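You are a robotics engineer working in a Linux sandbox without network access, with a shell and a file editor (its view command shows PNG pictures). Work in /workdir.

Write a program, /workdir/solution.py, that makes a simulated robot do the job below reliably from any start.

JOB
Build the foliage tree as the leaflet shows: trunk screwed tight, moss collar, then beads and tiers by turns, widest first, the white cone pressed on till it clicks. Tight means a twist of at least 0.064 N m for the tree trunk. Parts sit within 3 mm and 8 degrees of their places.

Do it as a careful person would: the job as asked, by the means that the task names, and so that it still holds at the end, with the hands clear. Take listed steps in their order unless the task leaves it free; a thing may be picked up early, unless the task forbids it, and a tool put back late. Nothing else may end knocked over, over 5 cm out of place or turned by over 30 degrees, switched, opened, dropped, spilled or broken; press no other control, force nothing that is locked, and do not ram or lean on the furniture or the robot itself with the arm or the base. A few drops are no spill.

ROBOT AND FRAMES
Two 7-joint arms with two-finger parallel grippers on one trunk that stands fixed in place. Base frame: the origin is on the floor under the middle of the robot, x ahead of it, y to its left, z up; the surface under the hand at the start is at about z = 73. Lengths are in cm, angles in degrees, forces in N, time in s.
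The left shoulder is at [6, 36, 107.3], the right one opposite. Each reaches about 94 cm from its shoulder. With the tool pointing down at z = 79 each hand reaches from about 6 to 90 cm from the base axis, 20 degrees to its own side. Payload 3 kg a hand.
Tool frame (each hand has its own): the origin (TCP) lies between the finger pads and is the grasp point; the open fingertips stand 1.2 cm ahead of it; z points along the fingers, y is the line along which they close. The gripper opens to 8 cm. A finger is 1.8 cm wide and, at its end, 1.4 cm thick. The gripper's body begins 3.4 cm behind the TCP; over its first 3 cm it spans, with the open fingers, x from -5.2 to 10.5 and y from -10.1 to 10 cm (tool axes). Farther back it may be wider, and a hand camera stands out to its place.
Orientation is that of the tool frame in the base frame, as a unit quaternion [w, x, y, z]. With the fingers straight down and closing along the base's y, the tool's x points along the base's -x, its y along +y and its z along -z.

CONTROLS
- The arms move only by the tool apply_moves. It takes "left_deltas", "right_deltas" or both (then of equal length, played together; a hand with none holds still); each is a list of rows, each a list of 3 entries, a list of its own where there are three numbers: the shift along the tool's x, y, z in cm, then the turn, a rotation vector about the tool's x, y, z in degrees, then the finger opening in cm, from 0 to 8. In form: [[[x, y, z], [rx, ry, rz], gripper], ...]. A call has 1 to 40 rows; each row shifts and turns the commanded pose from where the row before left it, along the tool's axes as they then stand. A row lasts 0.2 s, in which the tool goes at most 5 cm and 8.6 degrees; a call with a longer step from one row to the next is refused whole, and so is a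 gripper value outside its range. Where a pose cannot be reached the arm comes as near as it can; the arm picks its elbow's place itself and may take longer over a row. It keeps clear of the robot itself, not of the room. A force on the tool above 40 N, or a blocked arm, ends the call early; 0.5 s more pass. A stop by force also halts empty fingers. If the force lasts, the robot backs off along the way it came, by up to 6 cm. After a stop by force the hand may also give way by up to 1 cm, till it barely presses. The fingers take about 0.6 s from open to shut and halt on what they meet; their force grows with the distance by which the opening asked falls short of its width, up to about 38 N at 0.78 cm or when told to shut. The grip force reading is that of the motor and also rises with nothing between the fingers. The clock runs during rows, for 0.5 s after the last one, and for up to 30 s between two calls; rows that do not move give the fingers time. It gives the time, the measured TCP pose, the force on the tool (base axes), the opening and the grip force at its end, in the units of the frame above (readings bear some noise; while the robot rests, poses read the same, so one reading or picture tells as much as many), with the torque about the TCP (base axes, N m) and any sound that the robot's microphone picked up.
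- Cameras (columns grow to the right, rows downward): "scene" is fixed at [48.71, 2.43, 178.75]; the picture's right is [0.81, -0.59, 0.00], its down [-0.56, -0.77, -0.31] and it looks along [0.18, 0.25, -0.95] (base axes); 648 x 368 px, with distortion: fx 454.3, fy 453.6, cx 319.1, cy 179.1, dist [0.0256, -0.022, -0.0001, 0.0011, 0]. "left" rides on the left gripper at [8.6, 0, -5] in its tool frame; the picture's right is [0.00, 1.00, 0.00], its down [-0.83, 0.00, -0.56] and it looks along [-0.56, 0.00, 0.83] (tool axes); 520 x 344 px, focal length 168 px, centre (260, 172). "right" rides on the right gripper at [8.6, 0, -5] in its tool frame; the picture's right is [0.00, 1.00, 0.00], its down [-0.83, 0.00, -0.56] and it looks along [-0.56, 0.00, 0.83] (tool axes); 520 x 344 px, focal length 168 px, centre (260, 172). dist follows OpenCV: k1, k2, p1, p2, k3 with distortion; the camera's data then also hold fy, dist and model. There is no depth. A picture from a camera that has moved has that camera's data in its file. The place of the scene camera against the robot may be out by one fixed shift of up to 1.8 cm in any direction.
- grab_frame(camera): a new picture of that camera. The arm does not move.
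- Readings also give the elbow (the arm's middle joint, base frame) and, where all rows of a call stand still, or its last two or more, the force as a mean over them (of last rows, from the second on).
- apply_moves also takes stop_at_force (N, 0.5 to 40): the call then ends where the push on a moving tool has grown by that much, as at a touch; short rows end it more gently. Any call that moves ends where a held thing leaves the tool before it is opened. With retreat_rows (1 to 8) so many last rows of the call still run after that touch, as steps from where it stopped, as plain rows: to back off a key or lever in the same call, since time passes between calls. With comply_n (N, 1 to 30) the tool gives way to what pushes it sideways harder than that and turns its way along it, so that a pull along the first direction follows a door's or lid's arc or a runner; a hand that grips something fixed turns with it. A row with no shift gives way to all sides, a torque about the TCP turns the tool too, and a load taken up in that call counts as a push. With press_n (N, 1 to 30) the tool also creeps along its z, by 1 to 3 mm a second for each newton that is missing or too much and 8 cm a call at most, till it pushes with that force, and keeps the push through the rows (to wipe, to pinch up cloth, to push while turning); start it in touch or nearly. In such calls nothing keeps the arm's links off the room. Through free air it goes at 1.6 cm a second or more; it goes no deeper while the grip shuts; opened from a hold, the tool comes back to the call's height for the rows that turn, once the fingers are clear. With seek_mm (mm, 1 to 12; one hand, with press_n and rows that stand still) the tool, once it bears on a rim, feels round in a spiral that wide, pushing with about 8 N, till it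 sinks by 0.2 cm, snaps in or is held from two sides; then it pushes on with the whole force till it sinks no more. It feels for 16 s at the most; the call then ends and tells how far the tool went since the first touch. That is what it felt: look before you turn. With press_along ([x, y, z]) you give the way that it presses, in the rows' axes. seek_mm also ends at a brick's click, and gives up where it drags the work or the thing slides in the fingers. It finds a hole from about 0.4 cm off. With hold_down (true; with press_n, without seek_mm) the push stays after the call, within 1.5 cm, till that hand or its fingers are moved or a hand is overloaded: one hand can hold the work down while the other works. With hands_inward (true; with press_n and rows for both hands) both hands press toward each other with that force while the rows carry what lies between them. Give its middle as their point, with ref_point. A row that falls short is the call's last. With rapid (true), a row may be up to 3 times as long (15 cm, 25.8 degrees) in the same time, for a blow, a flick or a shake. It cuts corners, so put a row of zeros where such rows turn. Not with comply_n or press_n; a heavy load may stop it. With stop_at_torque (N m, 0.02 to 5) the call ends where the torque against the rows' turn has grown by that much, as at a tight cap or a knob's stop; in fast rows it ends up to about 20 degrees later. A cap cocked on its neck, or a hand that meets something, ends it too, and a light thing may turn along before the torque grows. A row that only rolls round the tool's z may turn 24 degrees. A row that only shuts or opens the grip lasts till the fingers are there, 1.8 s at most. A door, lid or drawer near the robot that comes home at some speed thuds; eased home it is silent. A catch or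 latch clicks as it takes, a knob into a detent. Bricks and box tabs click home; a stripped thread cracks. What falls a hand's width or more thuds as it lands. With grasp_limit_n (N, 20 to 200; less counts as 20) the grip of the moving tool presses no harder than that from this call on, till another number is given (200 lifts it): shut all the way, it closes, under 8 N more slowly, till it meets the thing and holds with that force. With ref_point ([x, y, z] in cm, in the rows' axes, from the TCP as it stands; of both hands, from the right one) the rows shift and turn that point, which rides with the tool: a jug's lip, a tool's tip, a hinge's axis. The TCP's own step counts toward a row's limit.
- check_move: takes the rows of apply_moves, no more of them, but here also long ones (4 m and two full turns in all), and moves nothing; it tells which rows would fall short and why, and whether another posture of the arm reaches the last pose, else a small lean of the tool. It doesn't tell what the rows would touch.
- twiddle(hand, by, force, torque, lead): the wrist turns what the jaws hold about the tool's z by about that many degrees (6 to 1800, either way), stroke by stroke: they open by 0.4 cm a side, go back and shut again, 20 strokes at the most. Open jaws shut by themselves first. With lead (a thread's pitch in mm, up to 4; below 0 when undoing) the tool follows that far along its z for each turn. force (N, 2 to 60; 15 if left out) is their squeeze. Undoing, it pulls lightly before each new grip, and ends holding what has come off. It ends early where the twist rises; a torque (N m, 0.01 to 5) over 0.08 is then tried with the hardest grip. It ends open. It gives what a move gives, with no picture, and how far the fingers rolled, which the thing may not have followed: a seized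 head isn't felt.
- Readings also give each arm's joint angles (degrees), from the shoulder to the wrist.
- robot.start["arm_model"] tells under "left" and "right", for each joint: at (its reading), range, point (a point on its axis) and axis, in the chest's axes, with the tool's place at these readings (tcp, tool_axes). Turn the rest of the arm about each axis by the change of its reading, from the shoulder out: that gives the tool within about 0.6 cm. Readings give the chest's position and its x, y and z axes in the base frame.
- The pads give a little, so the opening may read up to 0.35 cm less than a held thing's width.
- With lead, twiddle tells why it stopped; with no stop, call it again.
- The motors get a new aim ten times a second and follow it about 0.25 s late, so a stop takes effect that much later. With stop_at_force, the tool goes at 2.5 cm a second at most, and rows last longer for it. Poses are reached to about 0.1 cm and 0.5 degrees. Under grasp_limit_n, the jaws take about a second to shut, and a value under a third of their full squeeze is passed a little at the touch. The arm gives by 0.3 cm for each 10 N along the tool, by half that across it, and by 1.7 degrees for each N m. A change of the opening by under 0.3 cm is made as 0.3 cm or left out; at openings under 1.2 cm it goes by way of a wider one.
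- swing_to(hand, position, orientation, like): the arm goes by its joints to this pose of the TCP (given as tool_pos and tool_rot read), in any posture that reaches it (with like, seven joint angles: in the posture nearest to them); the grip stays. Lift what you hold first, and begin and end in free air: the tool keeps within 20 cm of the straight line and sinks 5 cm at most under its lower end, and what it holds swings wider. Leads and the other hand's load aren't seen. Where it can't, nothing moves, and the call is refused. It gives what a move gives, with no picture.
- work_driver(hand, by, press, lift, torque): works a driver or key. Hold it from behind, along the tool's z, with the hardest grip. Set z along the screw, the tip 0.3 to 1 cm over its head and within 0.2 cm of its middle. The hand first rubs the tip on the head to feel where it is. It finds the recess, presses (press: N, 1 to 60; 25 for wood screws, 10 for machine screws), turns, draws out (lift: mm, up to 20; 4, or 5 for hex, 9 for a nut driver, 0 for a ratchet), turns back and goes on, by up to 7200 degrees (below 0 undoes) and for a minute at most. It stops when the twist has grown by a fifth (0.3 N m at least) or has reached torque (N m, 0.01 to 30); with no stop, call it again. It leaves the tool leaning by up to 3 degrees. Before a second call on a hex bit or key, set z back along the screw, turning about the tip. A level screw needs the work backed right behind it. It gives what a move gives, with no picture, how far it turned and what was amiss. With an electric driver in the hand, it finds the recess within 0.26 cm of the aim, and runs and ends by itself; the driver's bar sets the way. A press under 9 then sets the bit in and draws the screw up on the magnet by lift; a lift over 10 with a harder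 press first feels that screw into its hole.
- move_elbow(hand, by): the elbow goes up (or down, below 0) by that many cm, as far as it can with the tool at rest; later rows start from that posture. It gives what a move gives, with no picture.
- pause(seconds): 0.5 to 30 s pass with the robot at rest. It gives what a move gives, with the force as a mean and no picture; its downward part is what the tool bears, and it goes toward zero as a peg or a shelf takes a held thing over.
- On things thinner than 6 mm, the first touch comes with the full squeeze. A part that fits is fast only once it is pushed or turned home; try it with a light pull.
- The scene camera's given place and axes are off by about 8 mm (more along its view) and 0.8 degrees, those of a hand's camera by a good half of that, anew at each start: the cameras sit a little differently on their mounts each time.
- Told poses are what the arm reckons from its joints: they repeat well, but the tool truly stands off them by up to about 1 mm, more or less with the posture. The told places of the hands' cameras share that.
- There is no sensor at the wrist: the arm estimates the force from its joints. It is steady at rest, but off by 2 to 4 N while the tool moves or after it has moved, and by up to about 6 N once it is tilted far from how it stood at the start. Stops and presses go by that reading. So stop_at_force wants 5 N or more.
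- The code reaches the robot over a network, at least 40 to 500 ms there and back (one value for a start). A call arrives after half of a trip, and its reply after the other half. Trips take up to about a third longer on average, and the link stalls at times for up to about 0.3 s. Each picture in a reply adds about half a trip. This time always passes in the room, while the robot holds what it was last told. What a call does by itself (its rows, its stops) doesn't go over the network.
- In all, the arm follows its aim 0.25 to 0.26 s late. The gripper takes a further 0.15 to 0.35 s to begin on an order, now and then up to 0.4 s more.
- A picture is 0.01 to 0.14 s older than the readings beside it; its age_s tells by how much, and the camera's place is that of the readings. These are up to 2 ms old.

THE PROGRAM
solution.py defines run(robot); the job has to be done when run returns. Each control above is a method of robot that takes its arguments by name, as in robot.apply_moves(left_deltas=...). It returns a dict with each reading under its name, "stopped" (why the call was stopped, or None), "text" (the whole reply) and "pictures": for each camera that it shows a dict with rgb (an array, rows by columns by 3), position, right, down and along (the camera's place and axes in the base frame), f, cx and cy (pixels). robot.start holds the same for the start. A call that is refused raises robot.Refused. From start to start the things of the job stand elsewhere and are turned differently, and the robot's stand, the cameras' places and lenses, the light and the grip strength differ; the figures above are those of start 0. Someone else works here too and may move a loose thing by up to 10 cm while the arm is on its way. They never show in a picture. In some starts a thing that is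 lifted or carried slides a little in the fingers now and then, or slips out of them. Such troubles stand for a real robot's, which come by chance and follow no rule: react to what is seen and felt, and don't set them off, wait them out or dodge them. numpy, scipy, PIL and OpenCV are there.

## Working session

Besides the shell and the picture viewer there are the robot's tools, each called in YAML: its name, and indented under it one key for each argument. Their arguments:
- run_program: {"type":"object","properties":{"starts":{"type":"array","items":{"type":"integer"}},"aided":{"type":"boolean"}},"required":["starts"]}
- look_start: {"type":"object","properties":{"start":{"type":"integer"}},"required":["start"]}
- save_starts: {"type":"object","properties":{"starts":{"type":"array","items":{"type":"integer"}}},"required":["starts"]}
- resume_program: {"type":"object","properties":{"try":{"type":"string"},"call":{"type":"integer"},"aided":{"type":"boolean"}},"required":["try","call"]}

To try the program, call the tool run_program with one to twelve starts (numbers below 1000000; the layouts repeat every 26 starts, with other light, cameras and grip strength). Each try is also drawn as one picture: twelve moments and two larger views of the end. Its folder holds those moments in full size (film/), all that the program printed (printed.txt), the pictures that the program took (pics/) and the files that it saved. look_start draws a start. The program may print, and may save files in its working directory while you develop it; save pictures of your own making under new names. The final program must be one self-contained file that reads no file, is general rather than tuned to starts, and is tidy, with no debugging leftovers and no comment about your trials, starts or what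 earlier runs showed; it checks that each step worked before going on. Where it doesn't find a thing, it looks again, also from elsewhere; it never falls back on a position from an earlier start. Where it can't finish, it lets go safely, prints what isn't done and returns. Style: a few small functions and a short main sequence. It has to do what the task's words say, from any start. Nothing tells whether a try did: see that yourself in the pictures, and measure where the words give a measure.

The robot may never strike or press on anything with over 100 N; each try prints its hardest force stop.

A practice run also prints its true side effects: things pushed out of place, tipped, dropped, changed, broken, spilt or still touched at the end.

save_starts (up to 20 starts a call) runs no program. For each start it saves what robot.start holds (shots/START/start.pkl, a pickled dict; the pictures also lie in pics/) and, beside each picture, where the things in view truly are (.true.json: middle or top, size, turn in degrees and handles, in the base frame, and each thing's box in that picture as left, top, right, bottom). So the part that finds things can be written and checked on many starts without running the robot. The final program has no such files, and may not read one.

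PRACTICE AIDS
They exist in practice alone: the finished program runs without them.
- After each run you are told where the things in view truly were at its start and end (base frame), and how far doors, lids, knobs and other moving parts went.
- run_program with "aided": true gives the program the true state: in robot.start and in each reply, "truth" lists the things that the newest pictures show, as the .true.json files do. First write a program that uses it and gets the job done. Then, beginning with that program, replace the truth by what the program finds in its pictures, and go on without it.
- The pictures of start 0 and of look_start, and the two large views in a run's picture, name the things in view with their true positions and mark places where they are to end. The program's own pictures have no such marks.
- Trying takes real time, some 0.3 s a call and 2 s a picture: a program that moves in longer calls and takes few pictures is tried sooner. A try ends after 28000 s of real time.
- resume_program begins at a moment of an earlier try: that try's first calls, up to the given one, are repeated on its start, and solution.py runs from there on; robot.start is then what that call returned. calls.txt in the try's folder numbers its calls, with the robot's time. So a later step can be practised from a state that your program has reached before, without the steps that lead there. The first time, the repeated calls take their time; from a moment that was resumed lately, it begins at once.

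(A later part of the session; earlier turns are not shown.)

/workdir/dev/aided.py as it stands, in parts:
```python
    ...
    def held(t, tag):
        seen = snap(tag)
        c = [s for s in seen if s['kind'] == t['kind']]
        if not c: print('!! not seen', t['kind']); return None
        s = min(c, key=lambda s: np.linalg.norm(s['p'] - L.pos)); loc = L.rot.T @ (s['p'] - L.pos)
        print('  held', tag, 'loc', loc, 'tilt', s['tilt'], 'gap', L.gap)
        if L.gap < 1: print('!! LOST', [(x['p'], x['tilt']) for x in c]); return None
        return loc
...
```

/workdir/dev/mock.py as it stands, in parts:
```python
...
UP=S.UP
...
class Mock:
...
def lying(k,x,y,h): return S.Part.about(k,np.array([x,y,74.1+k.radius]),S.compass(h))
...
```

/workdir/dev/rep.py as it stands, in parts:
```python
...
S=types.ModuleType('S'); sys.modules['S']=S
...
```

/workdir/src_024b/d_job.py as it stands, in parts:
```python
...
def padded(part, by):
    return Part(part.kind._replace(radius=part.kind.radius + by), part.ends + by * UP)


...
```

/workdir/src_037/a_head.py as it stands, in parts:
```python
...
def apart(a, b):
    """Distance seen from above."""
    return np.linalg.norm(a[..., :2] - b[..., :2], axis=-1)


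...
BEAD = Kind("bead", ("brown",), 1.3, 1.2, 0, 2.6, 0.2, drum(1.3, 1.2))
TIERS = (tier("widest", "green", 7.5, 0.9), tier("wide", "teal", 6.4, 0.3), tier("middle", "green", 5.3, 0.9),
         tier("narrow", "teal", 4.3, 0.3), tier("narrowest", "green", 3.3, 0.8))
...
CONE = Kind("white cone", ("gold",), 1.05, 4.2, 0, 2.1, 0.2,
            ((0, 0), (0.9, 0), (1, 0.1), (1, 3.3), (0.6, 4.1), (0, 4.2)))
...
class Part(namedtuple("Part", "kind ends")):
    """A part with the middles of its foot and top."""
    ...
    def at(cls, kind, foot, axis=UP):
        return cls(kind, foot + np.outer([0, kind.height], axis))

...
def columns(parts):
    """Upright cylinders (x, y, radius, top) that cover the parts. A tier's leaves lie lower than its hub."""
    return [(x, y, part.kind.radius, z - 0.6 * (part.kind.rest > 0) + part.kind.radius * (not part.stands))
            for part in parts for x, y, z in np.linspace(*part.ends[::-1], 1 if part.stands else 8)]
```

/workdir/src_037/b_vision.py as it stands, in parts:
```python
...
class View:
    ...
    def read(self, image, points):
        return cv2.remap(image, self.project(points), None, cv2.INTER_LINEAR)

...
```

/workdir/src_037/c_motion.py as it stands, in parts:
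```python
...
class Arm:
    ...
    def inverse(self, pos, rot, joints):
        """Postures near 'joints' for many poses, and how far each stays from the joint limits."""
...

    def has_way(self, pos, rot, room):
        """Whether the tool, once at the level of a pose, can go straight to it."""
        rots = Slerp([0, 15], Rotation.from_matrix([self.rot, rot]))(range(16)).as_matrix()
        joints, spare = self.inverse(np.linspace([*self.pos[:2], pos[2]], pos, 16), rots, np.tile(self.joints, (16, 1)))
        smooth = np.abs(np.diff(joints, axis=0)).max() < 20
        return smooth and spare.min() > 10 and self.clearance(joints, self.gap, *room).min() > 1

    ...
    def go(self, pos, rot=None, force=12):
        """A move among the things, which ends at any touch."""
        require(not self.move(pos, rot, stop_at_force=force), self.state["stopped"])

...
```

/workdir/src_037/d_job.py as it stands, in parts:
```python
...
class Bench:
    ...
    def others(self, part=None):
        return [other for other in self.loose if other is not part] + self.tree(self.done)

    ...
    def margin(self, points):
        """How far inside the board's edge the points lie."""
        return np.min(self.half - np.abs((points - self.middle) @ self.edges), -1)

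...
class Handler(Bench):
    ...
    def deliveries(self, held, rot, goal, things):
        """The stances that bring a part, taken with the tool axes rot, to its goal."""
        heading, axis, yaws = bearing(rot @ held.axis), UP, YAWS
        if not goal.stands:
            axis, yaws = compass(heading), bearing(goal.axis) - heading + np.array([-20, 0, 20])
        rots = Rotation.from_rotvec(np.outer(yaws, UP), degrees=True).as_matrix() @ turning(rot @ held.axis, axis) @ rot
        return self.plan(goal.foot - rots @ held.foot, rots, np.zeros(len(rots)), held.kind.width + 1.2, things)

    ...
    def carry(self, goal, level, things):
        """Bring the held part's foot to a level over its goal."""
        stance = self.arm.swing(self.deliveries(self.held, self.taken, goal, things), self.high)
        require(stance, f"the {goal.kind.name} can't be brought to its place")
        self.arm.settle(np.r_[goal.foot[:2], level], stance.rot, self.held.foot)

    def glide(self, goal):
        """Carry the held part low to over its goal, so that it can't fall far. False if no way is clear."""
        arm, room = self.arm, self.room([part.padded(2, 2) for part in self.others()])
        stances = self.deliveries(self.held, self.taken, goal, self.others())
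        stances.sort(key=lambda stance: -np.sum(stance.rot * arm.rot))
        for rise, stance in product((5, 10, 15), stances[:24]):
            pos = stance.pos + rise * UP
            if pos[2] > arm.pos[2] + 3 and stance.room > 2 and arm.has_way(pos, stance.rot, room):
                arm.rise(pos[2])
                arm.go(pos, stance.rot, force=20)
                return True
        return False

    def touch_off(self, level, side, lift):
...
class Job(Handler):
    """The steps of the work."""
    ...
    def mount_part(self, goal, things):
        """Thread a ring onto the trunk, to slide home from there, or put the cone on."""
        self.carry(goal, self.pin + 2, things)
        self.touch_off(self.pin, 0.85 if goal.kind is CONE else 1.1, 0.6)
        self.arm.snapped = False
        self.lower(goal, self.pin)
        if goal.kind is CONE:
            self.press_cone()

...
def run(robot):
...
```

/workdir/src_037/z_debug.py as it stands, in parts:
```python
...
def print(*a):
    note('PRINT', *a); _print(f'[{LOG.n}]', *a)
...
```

```bash
cd /workdir && cat dev/mock.py; cat dev/m12.py; cat build.sh; ls shots | tr '\n' ' '
```

```text
"""A crude stand-in robot, to catch exceptions and to try the planner on odd poses."""
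from rep import *
import copy,time,traceback
UP=S.UP
def rgb(name):
    a,b,c=np.array(S.COLOURS[name])+[-0.35,-0.26,2.58] if name in S.COLOURS else {'dark':(0.5,0.1,1.9),'white':(0.3,.2,2.6),'hub':(0.63,-.22,2.26)}[name]
    g=2*c; return tuple(float(x) for x in np.clip(np.exp([g-a/3,g,g+b])-12,0,255))
class Mock:
    class Refused(Exception): pass
    def __init__(s,start=1,drop=None,verbose=False):
        s.start=pickle.load(open(f'/workdir/shots/{start}/start.pkl','rb')); s.arm=S.Arm(s,'left'); s.state={k:v for k,v in s.start.items()}
        s.pos,s.rot,s.gap,s.q=s.arm.pos,s.arm.rot,8.0,s.arm.joints; a=S.Arm(s,'right'); s.other=(a,a.pos,a.rot,8.0,a.joints); s.held=None; s.n=0; s.drop=drop; s.verbose=verbose; s.clicked=False
        T=S.TIERS; P=lambda k,x,y: S.Part.at(k,np.array([x,y,74.1+k.rest]))
        s.parts=[P(S.BASE,67.7,27.5),P(S.TRUNK,67.7,16),P(S.COLLAR,67.2,40),P(S.CONE,85.4,30.5)]+[P(S.BEAD,*p) for p in ((70.2,9),(72.3,3),(79.7,21.7),(79.7,27.5),(79.7,33.3))]+[P(k,*p) for k,p in zip(T,((82.7,58),(83.7,-3.5),(81.7,11.3),(79.7,42.7),(69.2,50)))]
        s.stack=78.1; s.order=[]; s.axis=np.array([67.7,27.5,0]); s.worst=99
    def use(s,h):
        if h!=s.arm.side: s.other,(s.arm,s.pos,s.rot,s.gap,s.q)=(s.arm,s.pos,s.rot,s.gap,s.q),s.other
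    def reply(s,stopped=None,text=''):
        s.n+=1; s.state=dict(s.state,stopped=stopped,text=text,**{s.arm.side+k:v for k,v in dict(_tool_pos=s.pos.round(2).tolist(),_tool_rot=np.roll(Rotation.from_matrix(s.rot).as_quat(),1).tolist(),_finger_gap=s.gap).items()})
        s.state[s.arm.side+'_joint angles']=s.q.tolist(); return s.state
    def pause(s,**k): return s.reply()
    def sync(s):
        if s.held:
            k=s.parts[s.held[0]].kind; e=s.pos+s.held[1]@s.rot.T
            s.parts[s.held[0]]=S.Part(k,e[::-1] if k is S.BEAD and e[1,2]<e[0,2]-.5 else e)
    def swing_to(s,hand,position,orientation,like):
        s.use(hand); s.pos,s.rot,s.q=np.array(position),Rotation.from_quat(np.roll(orientation,-1)).as_matrix(),np.array(like); s.sync(); return s.reply()
    def support(s,p,held=False):
        d=S.apart(p.foot,s.axis); k=p.kind
        if not p.stands: return 74.1+k.radius
        if k is S.TRUNK: return 78.5 if d<.25 else 79.5 if d<1.15 else 78.1 if d<5.5 else 74.1
        if S.apart(s.parts[1].foot,s.axis)<.3 and d<k.width/2+.3: return 93.3 if d>.25 else s.stack if k is not S.CONE else 92.1 if s.clicked else 92.5
        return 74.1+k.rest
    def let_go(s):
        i=s.held[0]; p=s.parts[i]; s.held=None; z=s.support(p)
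        if p.stands and S.apart(p.foot,s.axis)<.25:
            s.parts[i]=S.Part.at(p.kind,s.axis+z*UP)
            if p.kind is not S.TRUNK and i not in s.order: s.stack+=p.kind.height; s.order.append(i)
        else: s.parts[i]=S.Part.at(p.kind,np.r_[p.foot[:2],z],UP if p.stands else S.compass(S.bearing(p.axis)))
    def apply_moves(s,left_deltas=None,right_deltas=None,stop_at_force=None):
        s.use('left' if left_deltas else 'right'); left_deltas=left_deltas or right_deltas
        assert 1<=len(left_deltas)<=40; text=''
        for sh,tu,g in left_deltas:
            assert np.linalg.norm(sh)<=5 and np.linalg.norm(tu)<=8.6 and 0<=g<=8
            s.pos=s.pos+s.rot@sh; s.rot=s.rot@Rotation.from_rotvec(tu,degrees=True).as_matrix(); s.sync()
            if s.held and g>s.gap+.2: s.let_go()
            if not s.held:
                for i,p in enumerate(s.parts[1:],1):
                    e=(p.ends-s.pos)@s.rot; pts=np.linspace(*e,40)
                    if g<p.kind.width<=s.gap+.01 and ((np.abs(pts[:,1])<1)&(np.abs(pts[:,0])<1.3)&(np.abs(pts[:,2])<1.2)).any(): s.held=(i,e*[1,0,1]); s.gap=p.kind.width-.12; s.sync(); break
                else: s.gap=g
            if s.held and s.drop and (new:=s.drop(s,s.parts[s.held[0]])) is not None:
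                s.parts[s.held[0]]=new; s.held=None; s.gap=0; return s.reply('left the tool')
            under=74.1-(s.pos[2]-S.tip_drop(s.rot))
            if s.held:
                p=s.parts[s.held[0]]
                if p.kind is S.CONE and (stop_at_force or 0)>20 and S.apart(p.foot,s.axis)<.25 and not s.clicked: s.clicked=True; text='heard: snap'
                under=max(under,s.support(p)-p.foot[2]) if (s.rot@sh)[2]<-1e-3 else under
            if under>0.01: s.pos=s.pos+under*UP; s.sync(); return s.reply('touch',text)
        q,spare=s.arm.inverse(s.pos[None],s.rot[None],s.q[None]); s.q=q[0]; s.worst=min(s.worst,spare[0]); spare[0]<3 and print("   limit",s.n,s.pos,s.q.round(),[f.name for f in traceback.extract_stack() if f.filename=="S"][2:5])
        return s.reply(None,text)
    def twiddle(s,**k):
        ok=S.apart(s.parts[1].foot,s.axis)<.3 and S.apart(s.pos,s.axis)<.5
        if ok: s.parts[1]=S.Part.at(S.TRUNK,s.axis+78.1*UP)
        s.gap=2.5; return s.reply('the torque asked for' if ok else None)
    def grab_frame(s,camera):
        pic=dict(s.start['pictures'][camera],rgb=np.zeros((344,520,3),np.uint8)); v=S.View(pic,s.pos,s.rot,s.arm.mount)
        yy,xx=np.mgrid[:344,:520]; ray=np.dstack([(xx-v.centre[0])/v.focal,(yy-v.centre[1])/v.focal,np.ones_like(xx)])@v.axes.T
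        hit=v.eye+ray*((74.1-v.eye[2])/np.minimum(ray[...,2],-1e-3))[...,None]
        im=np.where(((np.abs(hit[...,0]-76.2)<16)&(np.abs(hit[...,1]-27.5)<41))[...,None],rgb('wood'),rgb('table')).astype(np.uint8)
        solids=[]
        def cyl(p,r0,z0,r1,z1,col,dz=0):
            a,b=np.linalg.svd([p.axis])[2][1:]; t=np.linspace(0,6.283,32)[:,None]; c=np.cos(t)*a+np.sin(t)*b
            pts=np.r_[p.foot+z0*p.axis+r0*c,p.foot+z1*p.axis+r1*c]; solids.append((max(p.foot[2]+z*p.axis[2] for z in (z0,z1))+dz,pts,col))
        for p in s.parts:
            k=p.kind
            if k is S.BASE: cyl(p,4.45,0,5.7,3.5,'grey'); cyl(p,5.7,3.5,5.4,4,'grey')
            elif k is S.TRUNK: [cyl(p,.76,z,.76,z+.5,'brown',-.3) for z in np.arange(0,13.9,.5)]; cyl(p,.36,14,.36,15.2,'brown')
            elif k is S.CONE: cyl(p,1,0,1,1.35,'gold'); cyl(p,.6,1.8,1,2.8,'white'); cyl(p,1,2.8,.6,4.1,'white')
            elif k in S.TIERS: cyl(p,k.radius,0,1.5,.6,k.colours[0]); cyl(p,1.4,0.6,1.4,1.35,'hub'); cyl(p,.86,1.35,.86,1.35,'dark',.01)
            else: cyl(p,k.radius,0.05,k.radius,k.height-.05,k.colours[0]); p.stands and cyl(p,.7,k.height,.7,k.height,'shade',.01)
        for _,pts,col in sorted(solids,key=lambda x:x[0]):
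            if ((pts-v.eye)@v.axes[:,2]).min()>1: cv2.fillConvexPoly(im,cv2.convexHull((v.project(pts)*16).astype(np.int32)),rgb(col),cv2.LINE_AA,4)
        pic['rgb']=np.clip(im+np.random.normal(0,2,im.shape),0,255).astype(np.uint8); s.pic=pic['rgb']; s.n+=1
        return {'pictures':{camera:pic}}
def lying(k,x,y,h): return S.Part.about(k,np.array([x,y,74.1+k.radius]),S.compass(h))
if __name__=='__main__':
    todo={**({S.TRUNK:lying(S.TRUNK,74,16,60)} if sys.argv[-1]=="t" else {}),S.CONE:lying(S.CONE,66,-4,20),S.BEAD:lying(S.BEAD,66,60,70)} if len(sys.argv)>1 else {}
    m=Mock(drop=lambda s,p: todo.pop(p.kind,None) if p.foot[2]>85 else None); t=time.time()
    if todo: m.parts[10]=S.Part.at(S.TIERS[1],np.array([85.5,-7,74.4]))
    _f=S.Job.examine
    def ex(j,p):
        r=_f(j,p); r.stands or print('examined',r.kind.name,r.foot,r.axis); return r
    S.Job.examine=ex
    S.run(m); print(m.n,[m.parts[i].kind.name for i in m.order],m.clicked,m.worst,time.time()-t)
"""The stand-in robot with the whole layout shifted, turned or mirrored."""
import re,sys
src=open('mock.py').read().split("if __name__")[0]
src=src.replace("P=lambda k,x,y: S.Part.at(k,np.array([x,y,74.1+k.rest]))","P=lambda k,x,y: S.Part.at(k,np.r_[place(x,y),74.1+k.rest])")
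src=src.replace("s.axis=np.array([67.7,27.5,0])","s.axis=np.r_[place(67.7,27.5),0]")
src=src.replace("im=np.where(((np.abs(hit[...,0]-76.2)<16)&(np.abs(hit[...,1]-27.5)<41))","loc=(hit[...,:2]-MID)@ROT; im=np.where(((np.abs(loc[...,0])<16)&(np.abs(loc[...,1])<41))")
x,y,a,flip=map(float,sys.argv[1:5])
import numpy as np
MID=np.array([x,y]); c,s_=np.cos(np.radians(a)),np.sin(np.radians(a)); ROT=np.array([[c,-s_],[s_,c]])
place=lambda u,v: MID+ROT@[u-76.2,flip*(v-27.5)]
exec(src)
m=Mock(); t=time.time(); out=[]
S.print=lambda *a: out.append(' '.join(map(str,a)))
import io,contextlib
with contextlib.redirect_stdout(io.StringIO()) as f: S.run(m)
print(sys.argv[1:5],m.n,len(m.order),m.clicked,'%.0fs'%(time.time()-t),'limits',f.getvalue().count('limit'),len(out)-1,sorted(set(out[:-1])),out[-1][:90])
#!/bin/bash
cd /workdir; cat src/[a-d]_*.py $1 $2 > solution.py; python -m py_compile solution.py; rm -rf __pycache__; wc -l solution.py
0 1 10 11 12 13 14 15 16 17 18 19 2 20 200 201 202 203 204 205 206 207 208 209 21 210 211 212 213 214 215 216 217 218 219 22 220 221 222 223 224 225 226 227 228 229 23 230 231 232 233 234 235 236 237 238 239 24 240 241 242 243 244 245 246 247 248 249 25 250 251 252 253 254 255 256 257 258 259 3 313 314 318 322 324 326 4 5 6 7 8 9 
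```

View /workdir/runs/038_start341/film/05_986s.png

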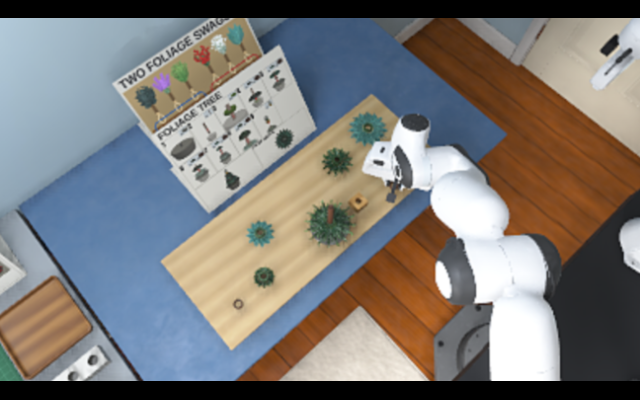

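```bash
cd /workdir/dev && cat rep.py | head -30; cat > m13.py <<'E'
"""Where parts are set aside."""
import sys
exec(open('mock.py').read().split("if __name__")[0])
_s=S.Job.set_down
def sd(j,g):
    print('aside',j.done,g.kind.name,g.foot.round(1),'margin %.1f'%j.margin(g.foot)); _s(j,g)
S.Job.set_down=sd
m=Mock(int(sys.argv[1])); t=time.time(); S.run(m); print(m.n,len(m.order),m.clicked,m.worst,time.time()-t)
E
(python m13.py 1 > /tmp/a1.txt &) ; python m13.py 7 > /tmp/a2.txt; sleep 5; cat /tmp/a1.txt /tmp/a2.txt
```

```text
import os,pickle,glob,cv2,numpy as np,sys,types
sys.path.insert(0,'/workdir/dev')
from logs import show
from scipy.spatial.transform import Rotation
np.set_printoptions(precision=2,suppress=True,linewidth=200)
S=types.ModuleType('S'); sys.modules['S']=S
exec(compile(''.join(open(f).read() for f in sorted(glob.glob('/workdir/'+os.environ.get('SRC','src')+'/[a-d]_*.py'))),'S','exec'),S.__dict__)
NAMES = {"moss collar": "moss collar", "spacer bead": "bead", "white cone topper": "white cone", "tree trunk": "trunk", "concrete tree base": "base",
          **{k + " tier": k + " tier" for k in ("widest", "wide", "middle", "narrow", "narrowest")}}
KINDS={k.name:k for k in (S.BASE,)+S.ORDER}
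def load(run):
    d=pickle.load(open(sorted(glob.glob(f'/workdir/runs/*{run}/log.pkl'))[-1],'rb'))
    for e in d['log']:
        e['pic']['rgb']=cv2.imdecode(e['pic']['rgb'],cv2.IMREAD_COLOR)
        h=e['cam']
        e['pos']=np.array(e['state'][h+'_tool_pos']); e['rot']=Rotation.from_quat(np.roll(e['state'][h+'_tool_rot'],-1)).as_matrix(); e['gap']=e['state'][h+'_finger_gap']
        e['things']=[dict(kind=NAMES[t['name']],p=np.array(t['centre']),tilt=t['tilt'],z=t['foot_top_z'],yaw=t['yaw']) for t in e['truth'] or [] if t['name'] in NAMES]
    return d
def view(e,mount=None): return S.View(e['pic'],e['pos'],e['rot'],e['mount'] if mount is None else mount)
PAL=np.array([(230,200,150),(120,100,80),(60,110,200),(150,255,0),(0,120,0),(0,220,200),(170,170,170),(130,50,0),(255,200,0),(255,0,255),(255,255,255)],np.uint8)
def draw(rgb,v,part,col=(255,0,0),sc=1):
    off,lev,w=S.strokes(part,v.eye)
    px=v.project(part.foot+lev*(part.ends[1]-part.foot)+off)
    for l,ww in zip(px,w):
        for a,b,x in zip(l[:-1],l[1:],ww):
            if x>0: cv2.circle(rgb,tuple(int(round(c*16)) for c in ((a+b)/2+0.5)*sc-0.5),12,col,-1,cv2.LINE_AA,4)
    return rgb
def zoom(e,v,parts,half=60,sc=3,cols=((255,0,0),(0,0,255),(255,255,0))):
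    im=cv2.resize(e['pic']['rgb'],None,fx=sc,fy=sc,interpolation=cv2.INTER_CUBIC)
    for p,c in zip(parts,cols): draw(im,v,p,c,sc)
aside 0 bead [68.2 58.5 74.1] margin 8.0
aside 0 bead [65.2  4.5 74.1] margin 5.0
aside 0 bead [69.7 -3.  74.1] margin 9.5
aside 0 white cone [65.2 -7.5 74.1] margin 5.0
The tree is built.
826 12 True 13.218213162301673 33.66665244102478
aside 0 bead [68.2 58.5 74.1] margin 8.0
aside 0 bead [65.2  4.5 74.1] margin 5.0
aside 0 bead [69.7 -3.  74.1] margin 9.5
aside 0 white cone [65.2 -7.5 74.1] margin 5.0
The tree is built.
828 12 True 13.019861335268345 32.884207248687744
```

```bash
cd /workdir/dev && cat > m14.py <<'E'
"""Map of room and margin at each set-aside."""
import sys
exec(open('mock.py').read().split("if __name__")[0])
_f=S.Job.free_places; ims=[]
def fp(j,part):
    r=_f(j,part); sc=9
    im=np.full((40*sc,92*sc,3),255,np.uint8); P=lambda p:(int((73-p[1])*sc),int((96-p[0])*sc))
    cv2.rectangle(im,P((92.2,68.5)),P((60.2,-13.5)),(0,0,0)); 
    things=np.array(j.holder+S.columns(j.others()))
    for t in things: cv2.circle(im,P(t),int(t[2]*sc),(0,120,0),1)
    for p in r:
        room=(S.apart(p,things)-things[:,2]).min(); cv2.circle(im,P(p),3,(0,160,0) if room>5.3 else (0,160,255),-1)
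    cv2.circle(im,P(r[0]),8,(0,0,255),2); cv2.circle(im,P(part.foot),8,(255,0,0),2); ims.append(im); return r
S.Job.free_places=fp
_s=S.Job.set_down
def sd(j,g):
    print('aside',j.done,g.kind.name,g.foot.round(1),'margin %.1f'%j.margin(g.foot)); _s(j,g)
S.Job.set_down=sd
m=Mock(1); t=time.time(); S.run(m); print(m.n,len(m.order),m.clicked,m.worst,time.time()-t)
ims+=[ims[0]*0]*(len(ims)%2)
cv2.imwrite('/workdir/pics/v.png',np.vstack([np.hstack(ims[i:i+2]) for i in range(0,len(ims),2)]))
E
python m14.py; cd ..; cat runs/0{25,26,32,38}_start*/printed.txt | grep -i "left the tool\|slipped" | sed 's/; the comm.*//' | sort | uniq -c
```

```text
aside 0 bead [68.2 58.5 74.1] margin 8.0
aside 0 bead [65.2  4.5 74.1] margin 5.0
aside 0 bead [69.7 -3.  74.1] margin 9.5
aside 0 white cone [65.2 -9.  74.1] margin 4.5
The tree is built.
827 12 True 13.030707265505587 34.090110301971436
      6 Setback: stopped (left hand): the held thing left the tool
      3 Setback: stopped in row 2 (left hand): the held thing left the tool
      1 Setback: stopped in row 4 (left hand): the held thing left the tool
      2 Setback: stopped in row 5 (left hand): the held thing left the tool
      3 Setback: stopped in row 6 (left hand): the held thing left the tool
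      1 Setback: stopped in row 7 (left hand): the held thing left the tool
      6 Setback: stopped in row 8 (left hand): the held thing left the tool
```

View /workdir/pics/v.png

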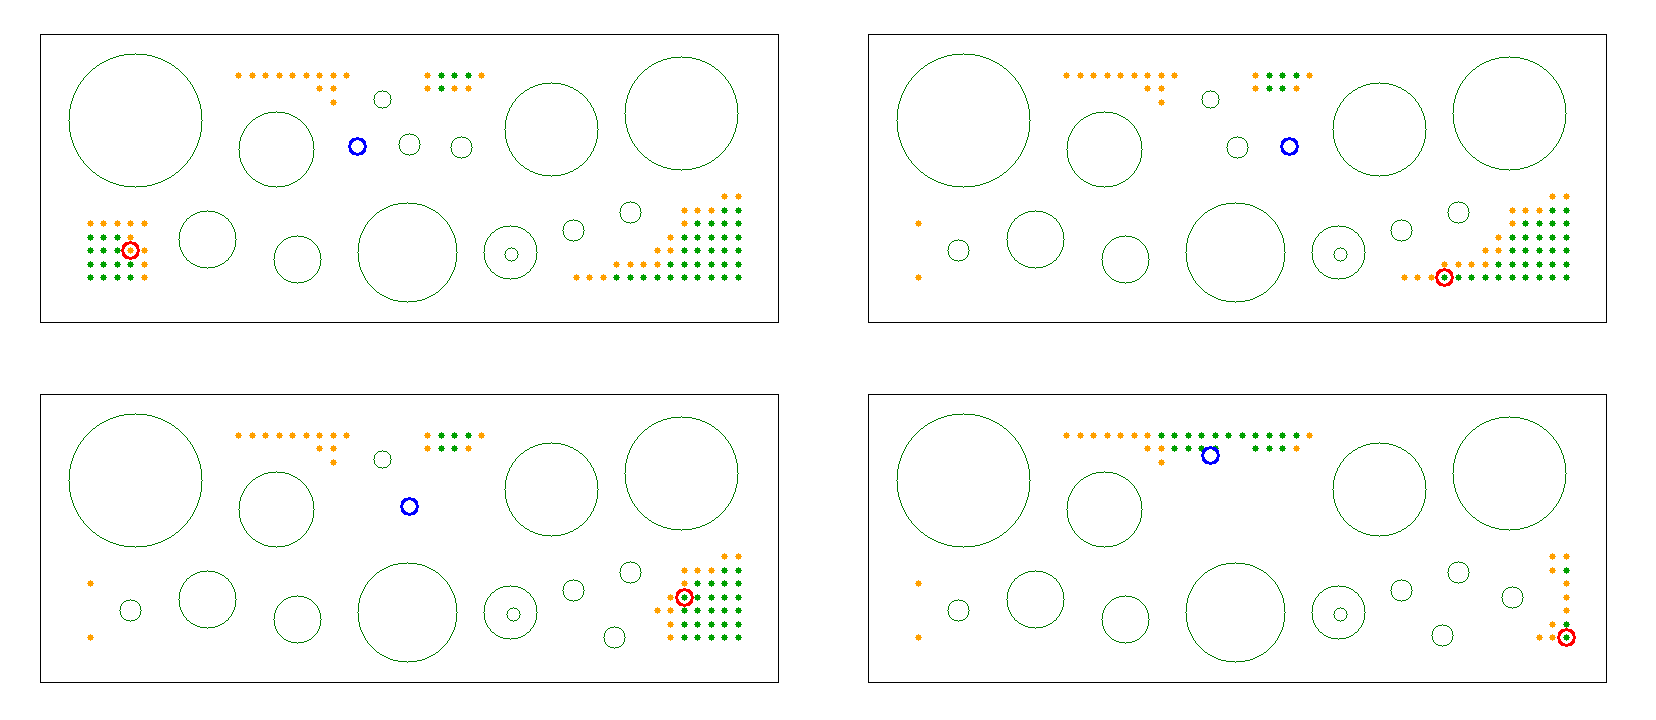

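```bash
cd /workdir && cat src/y_drops.py; ls runs | sed 's/_start.*//' | uniq -c | tr '\n' ' '; for d in runs/0{25,26,32,38}_start*; do if grep -q "left the tool" $d/printed.txt; then echo "$d: $(head -4 $d/printed.txt | sed 's/Setback: //; s/; the comm.*//; s/(left hand): the held thing//' | tr '\n' '|')"; fi; done
```

```text
# ---------------------------------------------------------------- development: drop things on purpose
_PLANS = __PLANS__
_move = Arm.move
_DROPPED = set()
def _scenario():
    return _PLANS.get(tuple(np.round(LOG.start['pictures']['scene']['position'], 2)))
def _drop_move(self, pos, rot=None, step=3.5, **options):
    plan = self.side == 'left' and JOB.held is not None and _scenario()
    if plan and self.gap > 1 and abs(pos[2] - self.pos[2]) > 4.6:
        where = _where(); key = (JOB.done, 'relocate' in where and JOB.held.kind.name)
        name = JOB.held.kind.name.split()[-1]; way = 'up' if pos[2] > self.pos[2] else 'down'
        rule = plan.get(('s' if key[1] else '') + name)
        if rule and rule[0] == way and key not in _DROPPED and 'carry' in where and 'recover' not in where:
            _DROPPED.add(key)
            rng = np.random.default_rng(LOG.n); share = rng.uniform(*rule[1:3])
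            off = np.r_[rng.normal(0, rule[3], 2), 0] if len(rule) > 3 else 0
            _move(self, self.pos + share * (pos - self.pos) + off, rot, step, **options)
            print('TEST DROP', JOB.held.kind.name, JOB.load.foot)
            self.grip(JOB.held.kind.width + 1.2); self.rest(); self.rest()
            _move(self, np.r_[self.pos[:2], JOB.high]); self.grip(0); self.state["stopped"] = "test drop"
            return 'test drop'
    return _move(self, pos, rot, step, **options)
Arm.move = _drop_move
      1 002       1 004       1 005       1 006       1 007       1 008       1 009       3 010      12 011       1 012       2 013       2 014       4 015      12 016      12 017      12 018      12 022      12 023      12 024      12 025      12 026       1 028       1 029       1 030       1 031      12 032       1 033       1 034       1 035       1 036      12 038 runs/025_start301: stopped in row 4  left the tool|stopped  left the tool|stopped in row 2  left the tool|The tree is built.|
runs/025_start302: stopped in row 8  left the tool|the narrowest tier has gone from its place|The tree is built.|
runs/025_start304: stopped in row 2  left the tool|The tree is built.|
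runs/026_start314: the bead has gone from its place|stopped  left the tool|the bead is out of the hand's reach|stopped in row 8  left the tool|
runs/026_start317: stopped in row 6  left the tool|The tree is built.|
runs/026_start318: the moss collar has gone from its place|stopped in row 5  left the tool|stopped  left the tool|the cone does not click|
runs/026_start322: stopped  left the tool|the fingers missed the widest tier|the fingers missed the widest tier|the fingers missed the widest tier|
runs/032_start327: stopped in row 5  left the tool|The tree is built.|
runs/032_start329: the widest tier has gone from its place|stopped in row 6  left the tool|The tree is built.|
runs/032_start333: stopped in row 2  left the tool|stopped in row 8  left the tool|the bead has gone from its place|stopped in row 6  left the tool|
runs/032_start335: stopped in row 8  left the tool|The tree is built.|
runs/038_start338: stopped  left the tool|The tree is built.|
runs/038_start339: stopped in row 7  left the tool|The tree is built.|
runs/038_start341: stopped in row 8  left the tool|the white cone has gone from its place|the white cone has gone from its place|the white cone is out of the hand's reach|
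runs/038_start345: stopped in row 8  left the tool|The tree is built.|
runs/038_start347: stopped  left the tool|The tree is built.|
```

```bash
cd /workdir && cat dev/ed.py && python - <<'E'
import sys; sys.path.insert(0,'/workdir/dev')
def sub(f,a,b):
    s=open(f).read(); assert s.count(a)==1,(s.count(a),a); open(f,'w').write(s.replace(a,b))
C,D='/workdir/src/c_motion.py','/workdir/src/d_job.py'
sub(C,'''    def has_way(self, pos, rot, room):
        """Whether the tool, once at the level of a pose, can go straight to it."""
        rots = Slerp([0, 15], Rotation.from_matrix([self.rot, rot]))(range(16)).as_matrix()
        joints, spare = self.inverse(np.linspace([*self.pos[:2], pos[2]], pos, 16), rots, np.tile(self.joints, (16, 1)))
''','''    def has_way(self, level, pos, rot, room):
        """Whether the tool, once risen to a level, can go straight on to a pose."""
        rots = Slerp([0, 15], Rotation.from_matrix([self.rot, rot]))(range(16)).as_matrix()
        joints, spare = self.inverse(np.linspace([*self.pos[:2], level], pos, 16), rots, np.tile(self.joints, (16, 1)))
''')
sub(D,'''    def glide(self, goal):
        """Carry the held part low to over its goal, so that it can't fall far. False if no way is clear."""
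        arm, room = self.arm, self.room([part.padded(2, 2) for part in self.others()])
        stances = self.deliveries(self.held, self.taken, goal, self.others())
        stances.sort(key=lambda stance: -np.sum(stance.rot * arm.rot))
        for rise, stance in product((5, 10, 15), stances[:24]):
            pos = stance.pos + rise * UP
            if pos[2] > arm.pos[2] + 3 and stance.room > 2 and arm.has_way(pos, stance.rot, room):
                arm.rise(pos[2])
                arm.go(pos, stance.rot, force=20)
                return True
        return False
''','''    def skim(self, level, pos, rot):
        """Lift the held part to a level and go straight on to a pose. False if that way isn't clear."""
        clear = self.arm.has_way(level, pos, rot, self.room([part.padded(2, 2) for part in self.others()]))
        if clear:
            self.arm.rise(level)
            self.arm.go(pos, rot, force=20)
        return clear

    def glide(self, goal):
        """Carry the held part low to over its goal, so that it can't fall far. False if no way is clear."""
        stances = self.deliveries(self.held, self.taken, goal, self.others())
        stances.sort(key=lambda stance: -np.sum(stance.rot * self.arm.rot))
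        for rise, stance in product((5, 10, 15), stances[:24]):
            pos = stance.pos + rise * UP
            if pos[2] > self.arm.pos[2] + 3 and stance.room > 2 and self.skim(pos[2], pos, stance.rot):
                return True
        return False

    def leave_edge(self):
        """Lift a part that could roll off the table on a slant, away from the board's front edge."""
        arm, inward = self.arm, (self.middle - self.arm.pos) @ self.ahead - 3
        if self.held.kind in (BEAD, CONE) and inward > 1.5:
            self.skim(arm.pos[2] + 4, arm.pos + 14 * UP + inward * self.ahead, arm.rot)
''')
sub(D,'''        self.carry(goal, self.pin + 2, things)
''','''        self.leave_edge()
        self.carry(goal, self.pin + 2, things)
''')
E
cd dev && cat > m15.py <<'E'
import sys
exec(open('mock.py').read().split("if __name__")[0])
_s=S.Job.skim
def sk(j,level,pos,rot):
    p=j.arm.pos; r=_s(j,level,pos,rot)
    if pos[2]>level+1: print('slant',j.done,j.held.kind.name,p.round(1),pos.round(1),r)
    return r
S.Job.skim=sk
m=Mock(int(sys.argv[1])); t=time.time(); S.run(m); print(m.n,len(m.order),m.clicked,m.worst,time.time()-t)
E
(python m15.py 1 > /tmp/a1.txt &) ; python mock.py t > /tmp/a2.txt; sleep 2; cat /tmp/a1.txt /tmp/a2.txt
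```

```text
def sub(f, a, b, n=1):
    s=open(f).read(); assert s.count(a)>=1, (f,a); assert n!=1 or s.count(a)==1,(f,a,s.count(a)); open(f,'w').write(s.replace(a,b))
def between(f,a,b,new):
    s=open(f).read(); i=s.index(a); j=s.index(b,i); open(f,'w').write(s[:i]+new+s[j:])
A,B,C,D,Z=('/workdir/src/'+n+'.py' for n in ('a_head','b_vision','c_motion','d_job','z_debug'))
slant 2 bead [70.2  9.  75.7] [73.2  9.  89.7] True
slant 4 bead [65.2  4.5 75.6] [73.2  4.5 89.6] True
slant 8 bead [69.6 -3.  75.7] [73.2 -3.  89.7] True
slant 10 bead [68.2 58.5 75.6] [73.2 58.5 89.6] True
slant 12 white cone [65.2 -9.  75.7] [73.2 -9.  89.7] True
The tree is built.
836 12 True 13.19489940811755 36.90968728065491
Setback: left the tool
Setback: left the tool
examined trunk [70.34  9.47 74.9 ] [0.49 0.87 0.  ]
Setback: the bead is out of the hand's reach
Setback: the bead is out of the hand's reach
   limit 559 [ 44.01  41.99 108.31] [  5. -46. -20. 166.  13.  30. 133.] ['fetch', 'make_way', 'change_hands']
Setback: the bead finds no footing
examined bead [66.78 58.49 75.4 ] [-0.75  0.66  0.  ]
Setback: left the tool
examined white cone [63.96 -4.74 75.15] [0.94 0.34 0.  ]
The tree is built.
1167 ['moss collar', 'bead', 'widest tier', 'bead', 'wide tier', 'bead', 'middle tier', 'bead', 'narrow tier', 'bead', 'narrowest tier', 'white cone'] True -14.291344921604889 68.34810447692871
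```

```bash
cd /workdir/dev && (SRC=src_037 python mock.py t > /tmp/a1.txt &) ; python m12.py 76.2 -27.5 0 -1; sleep 25; cat /tmp/a1.txt
```

```text
['76.2', '-27.5', '0', '-1'] 842 12 True 36s limits 0 0 [] The tree is built.
Setback: left the tool
Setback: left the tool
examined trunk [70.09  9.57 74.34] [0.51 0.86 0.05]
   limit 517 [ 44.01  41.99 108.31] [  5. -46. -20. 166.  13.  30. 133.] ['fetch', 'make_way', 'change_hands']
examined bead [66.23 60.49 75.4 ] [-0.45 -0.89  0.  ]
Setback: left the tool
examined white cone [63.96 -4.74 75.15] [0.94 0.34 0.  ]
The tree is built.
1034 ['moss collar', 'bead', 'widest tier', 'bead', 'wide tier', 'bead', 'middle tier', 'bead', 'narrow tier', 'bead', 'narrowest tier', 'white cone'] True -14.291344921604889 56.613216400146484
```

```bash
cd /workdir/dev && cat > m16.py <<'E'
import sys,io,contextlib
exec(open('mock.py').read().split("if __name__")[0])
for seed in range(int(sys.argv[1]),int(sys.argv[2])):
    np.random.seed(seed)
    todo={S.TRUNK:lying(S.TRUNK,74,16,60),S.CONE:lying(S.CONE,66,-4,20),S.BEAD:lying(S.BEAD,66,60,70)}
    m=Mock(drop=lambda s,p: todo.pop(p.kind,None) if p.foot[2]>85 else None); m.parts[10]=S.Part.at(S.TIERS[1],np.array([85.5,-7,74.4]))
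    with contextlib.redirect_stdout(io.StringIO()) as f: S.run(m)
    print(os.environ.get('SRC','src'),seed,m.n,len(m.order),m.clicked,[l.replace('Setback: ','') for l in f.getvalue().splitlines() if 'limit' not in l and 'left the tool' not in l],flush=True)
E
(SRC=src_037 python m16.py 0 6 > /tmp/a1.txt &) ; python m16.py 0 6; sleep 10; cat /tmp/a1.txt
```

```text
src 0 1187 12 True ["the bead is out of the hand's reach", "the bead is out of the hand's reach", "the bead is out of the hand's reach", "the bead is out of the hand's reach", 'the bead finds no footing', 'The tree is built.']
src 1 1061 12 True ['The tree is built.']
src 2 1133 12 True ["the bead is out of the hand's reach", 'the bead finds no footing', 'The tree is built.']
src 3 1043 12 True ['The tree is built.']
src 4 1024 12 True ['The tree is built.']
src 5 1062 12 True ["the bead is out of the hand's reach", 'The tree is built.']
src_037 0 1176 12 True ["the bead is out of the hand's reach", "the bead is out of the hand's reach", "the bead is out of the hand's reach", "the bead is out of the hand's reach", 'the bead finds no footing', 'The tree is built.']
src_037 1 1052 12 True ['The tree is built.']
src_037 2 1122 12 True ["the bead is out of the hand's reach", 'the bead finds no footing', 'The tree is built.']
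src_037 3 1034 12 True ['The tree is built.']
src_037 4 1013 12 True ['The tree is built.']
src_037 5 1053 12 True ["the bead is out of the hand's reach", 'The tree is built.']
```

```bash
cd /workdir && ./build.sh && cp solution.py solution_039.py && rm -rf src_039 && cp -r src src_039 && awk 'length>120' solution.py | wc -l && diff solution_037.py solution.py
```

```text
1069 solution.py
0
413,414c413,414
<     def has_way(self, pos, rot, room):
<         """Whether the tool, once at the level of a pose, can go straight to it."""
---
>     def has_way(self, level, pos, rot, room):
>         """Whether the tool, once risen to a level, can go straight on to a pose."""
416c416
<         joints, spare = self.inverse(np.linspace([*self.pos[:2], pos[2]], pos, 16), rots, np.tile(self.joints, (16, 1)))
---
>         joints, spare = self.inverse(np.linspace([*self.pos[:2], level], pos, 16), rots, np.tile(self.joints, (16, 1)))
804a805,812
>     def skim(self, level, pos, rot):
>         """Lift the held part to a level and go straight on to a pose. False if that way isn't clear."""
>         clear = self.arm.has_way(level, pos, rot, self.room([part.padded(2, 2) for part in self.others()]))
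>         if clear:
>             self.arm.rise(level)
>             self.arm.go(pos, rot, force=20)
>         return clear
> 
807d814
<         arm, room = self.arm, self.room([part.padded(2, 2) for part in self.others()])
809c816
<         stances.sort(key=lambda stance: -np.sum(stance.rot * arm.rot))
---
>         stances.sort(key=lambda stance: -np.sum(stance.rot * self.arm.rot))
812,814c819
<             if pos[2] > arm.pos[2] + 3 and stance.room > 2 and arm.has_way(pos, stance.rot, room):
<                 arm.rise(pos[2])
<                 arm.go(pos, stance.rot, force=20)
---
>             if pos[2] > self.arm.pos[2] + 3 and stance.room > 2 and self.skim(pos[2], pos, stance.rot):
817a823,828
>     def leave_edge(self):
>         """Lift a part that could roll off the table on a slant, away from the board's front edge."""
>         arm, inward = self.arm, (self.middle - self.arm.pos) @ self.ahead - 3
>         if self.held.kind in (BEAD, CONE) and inward > 1.5:
>             self.skim(arm.pos[2] + 4, arm.pos + 14 * UP + inward * self.ahead, arm.rot)
> 
1010a1022
>         self.leave_edge()
```

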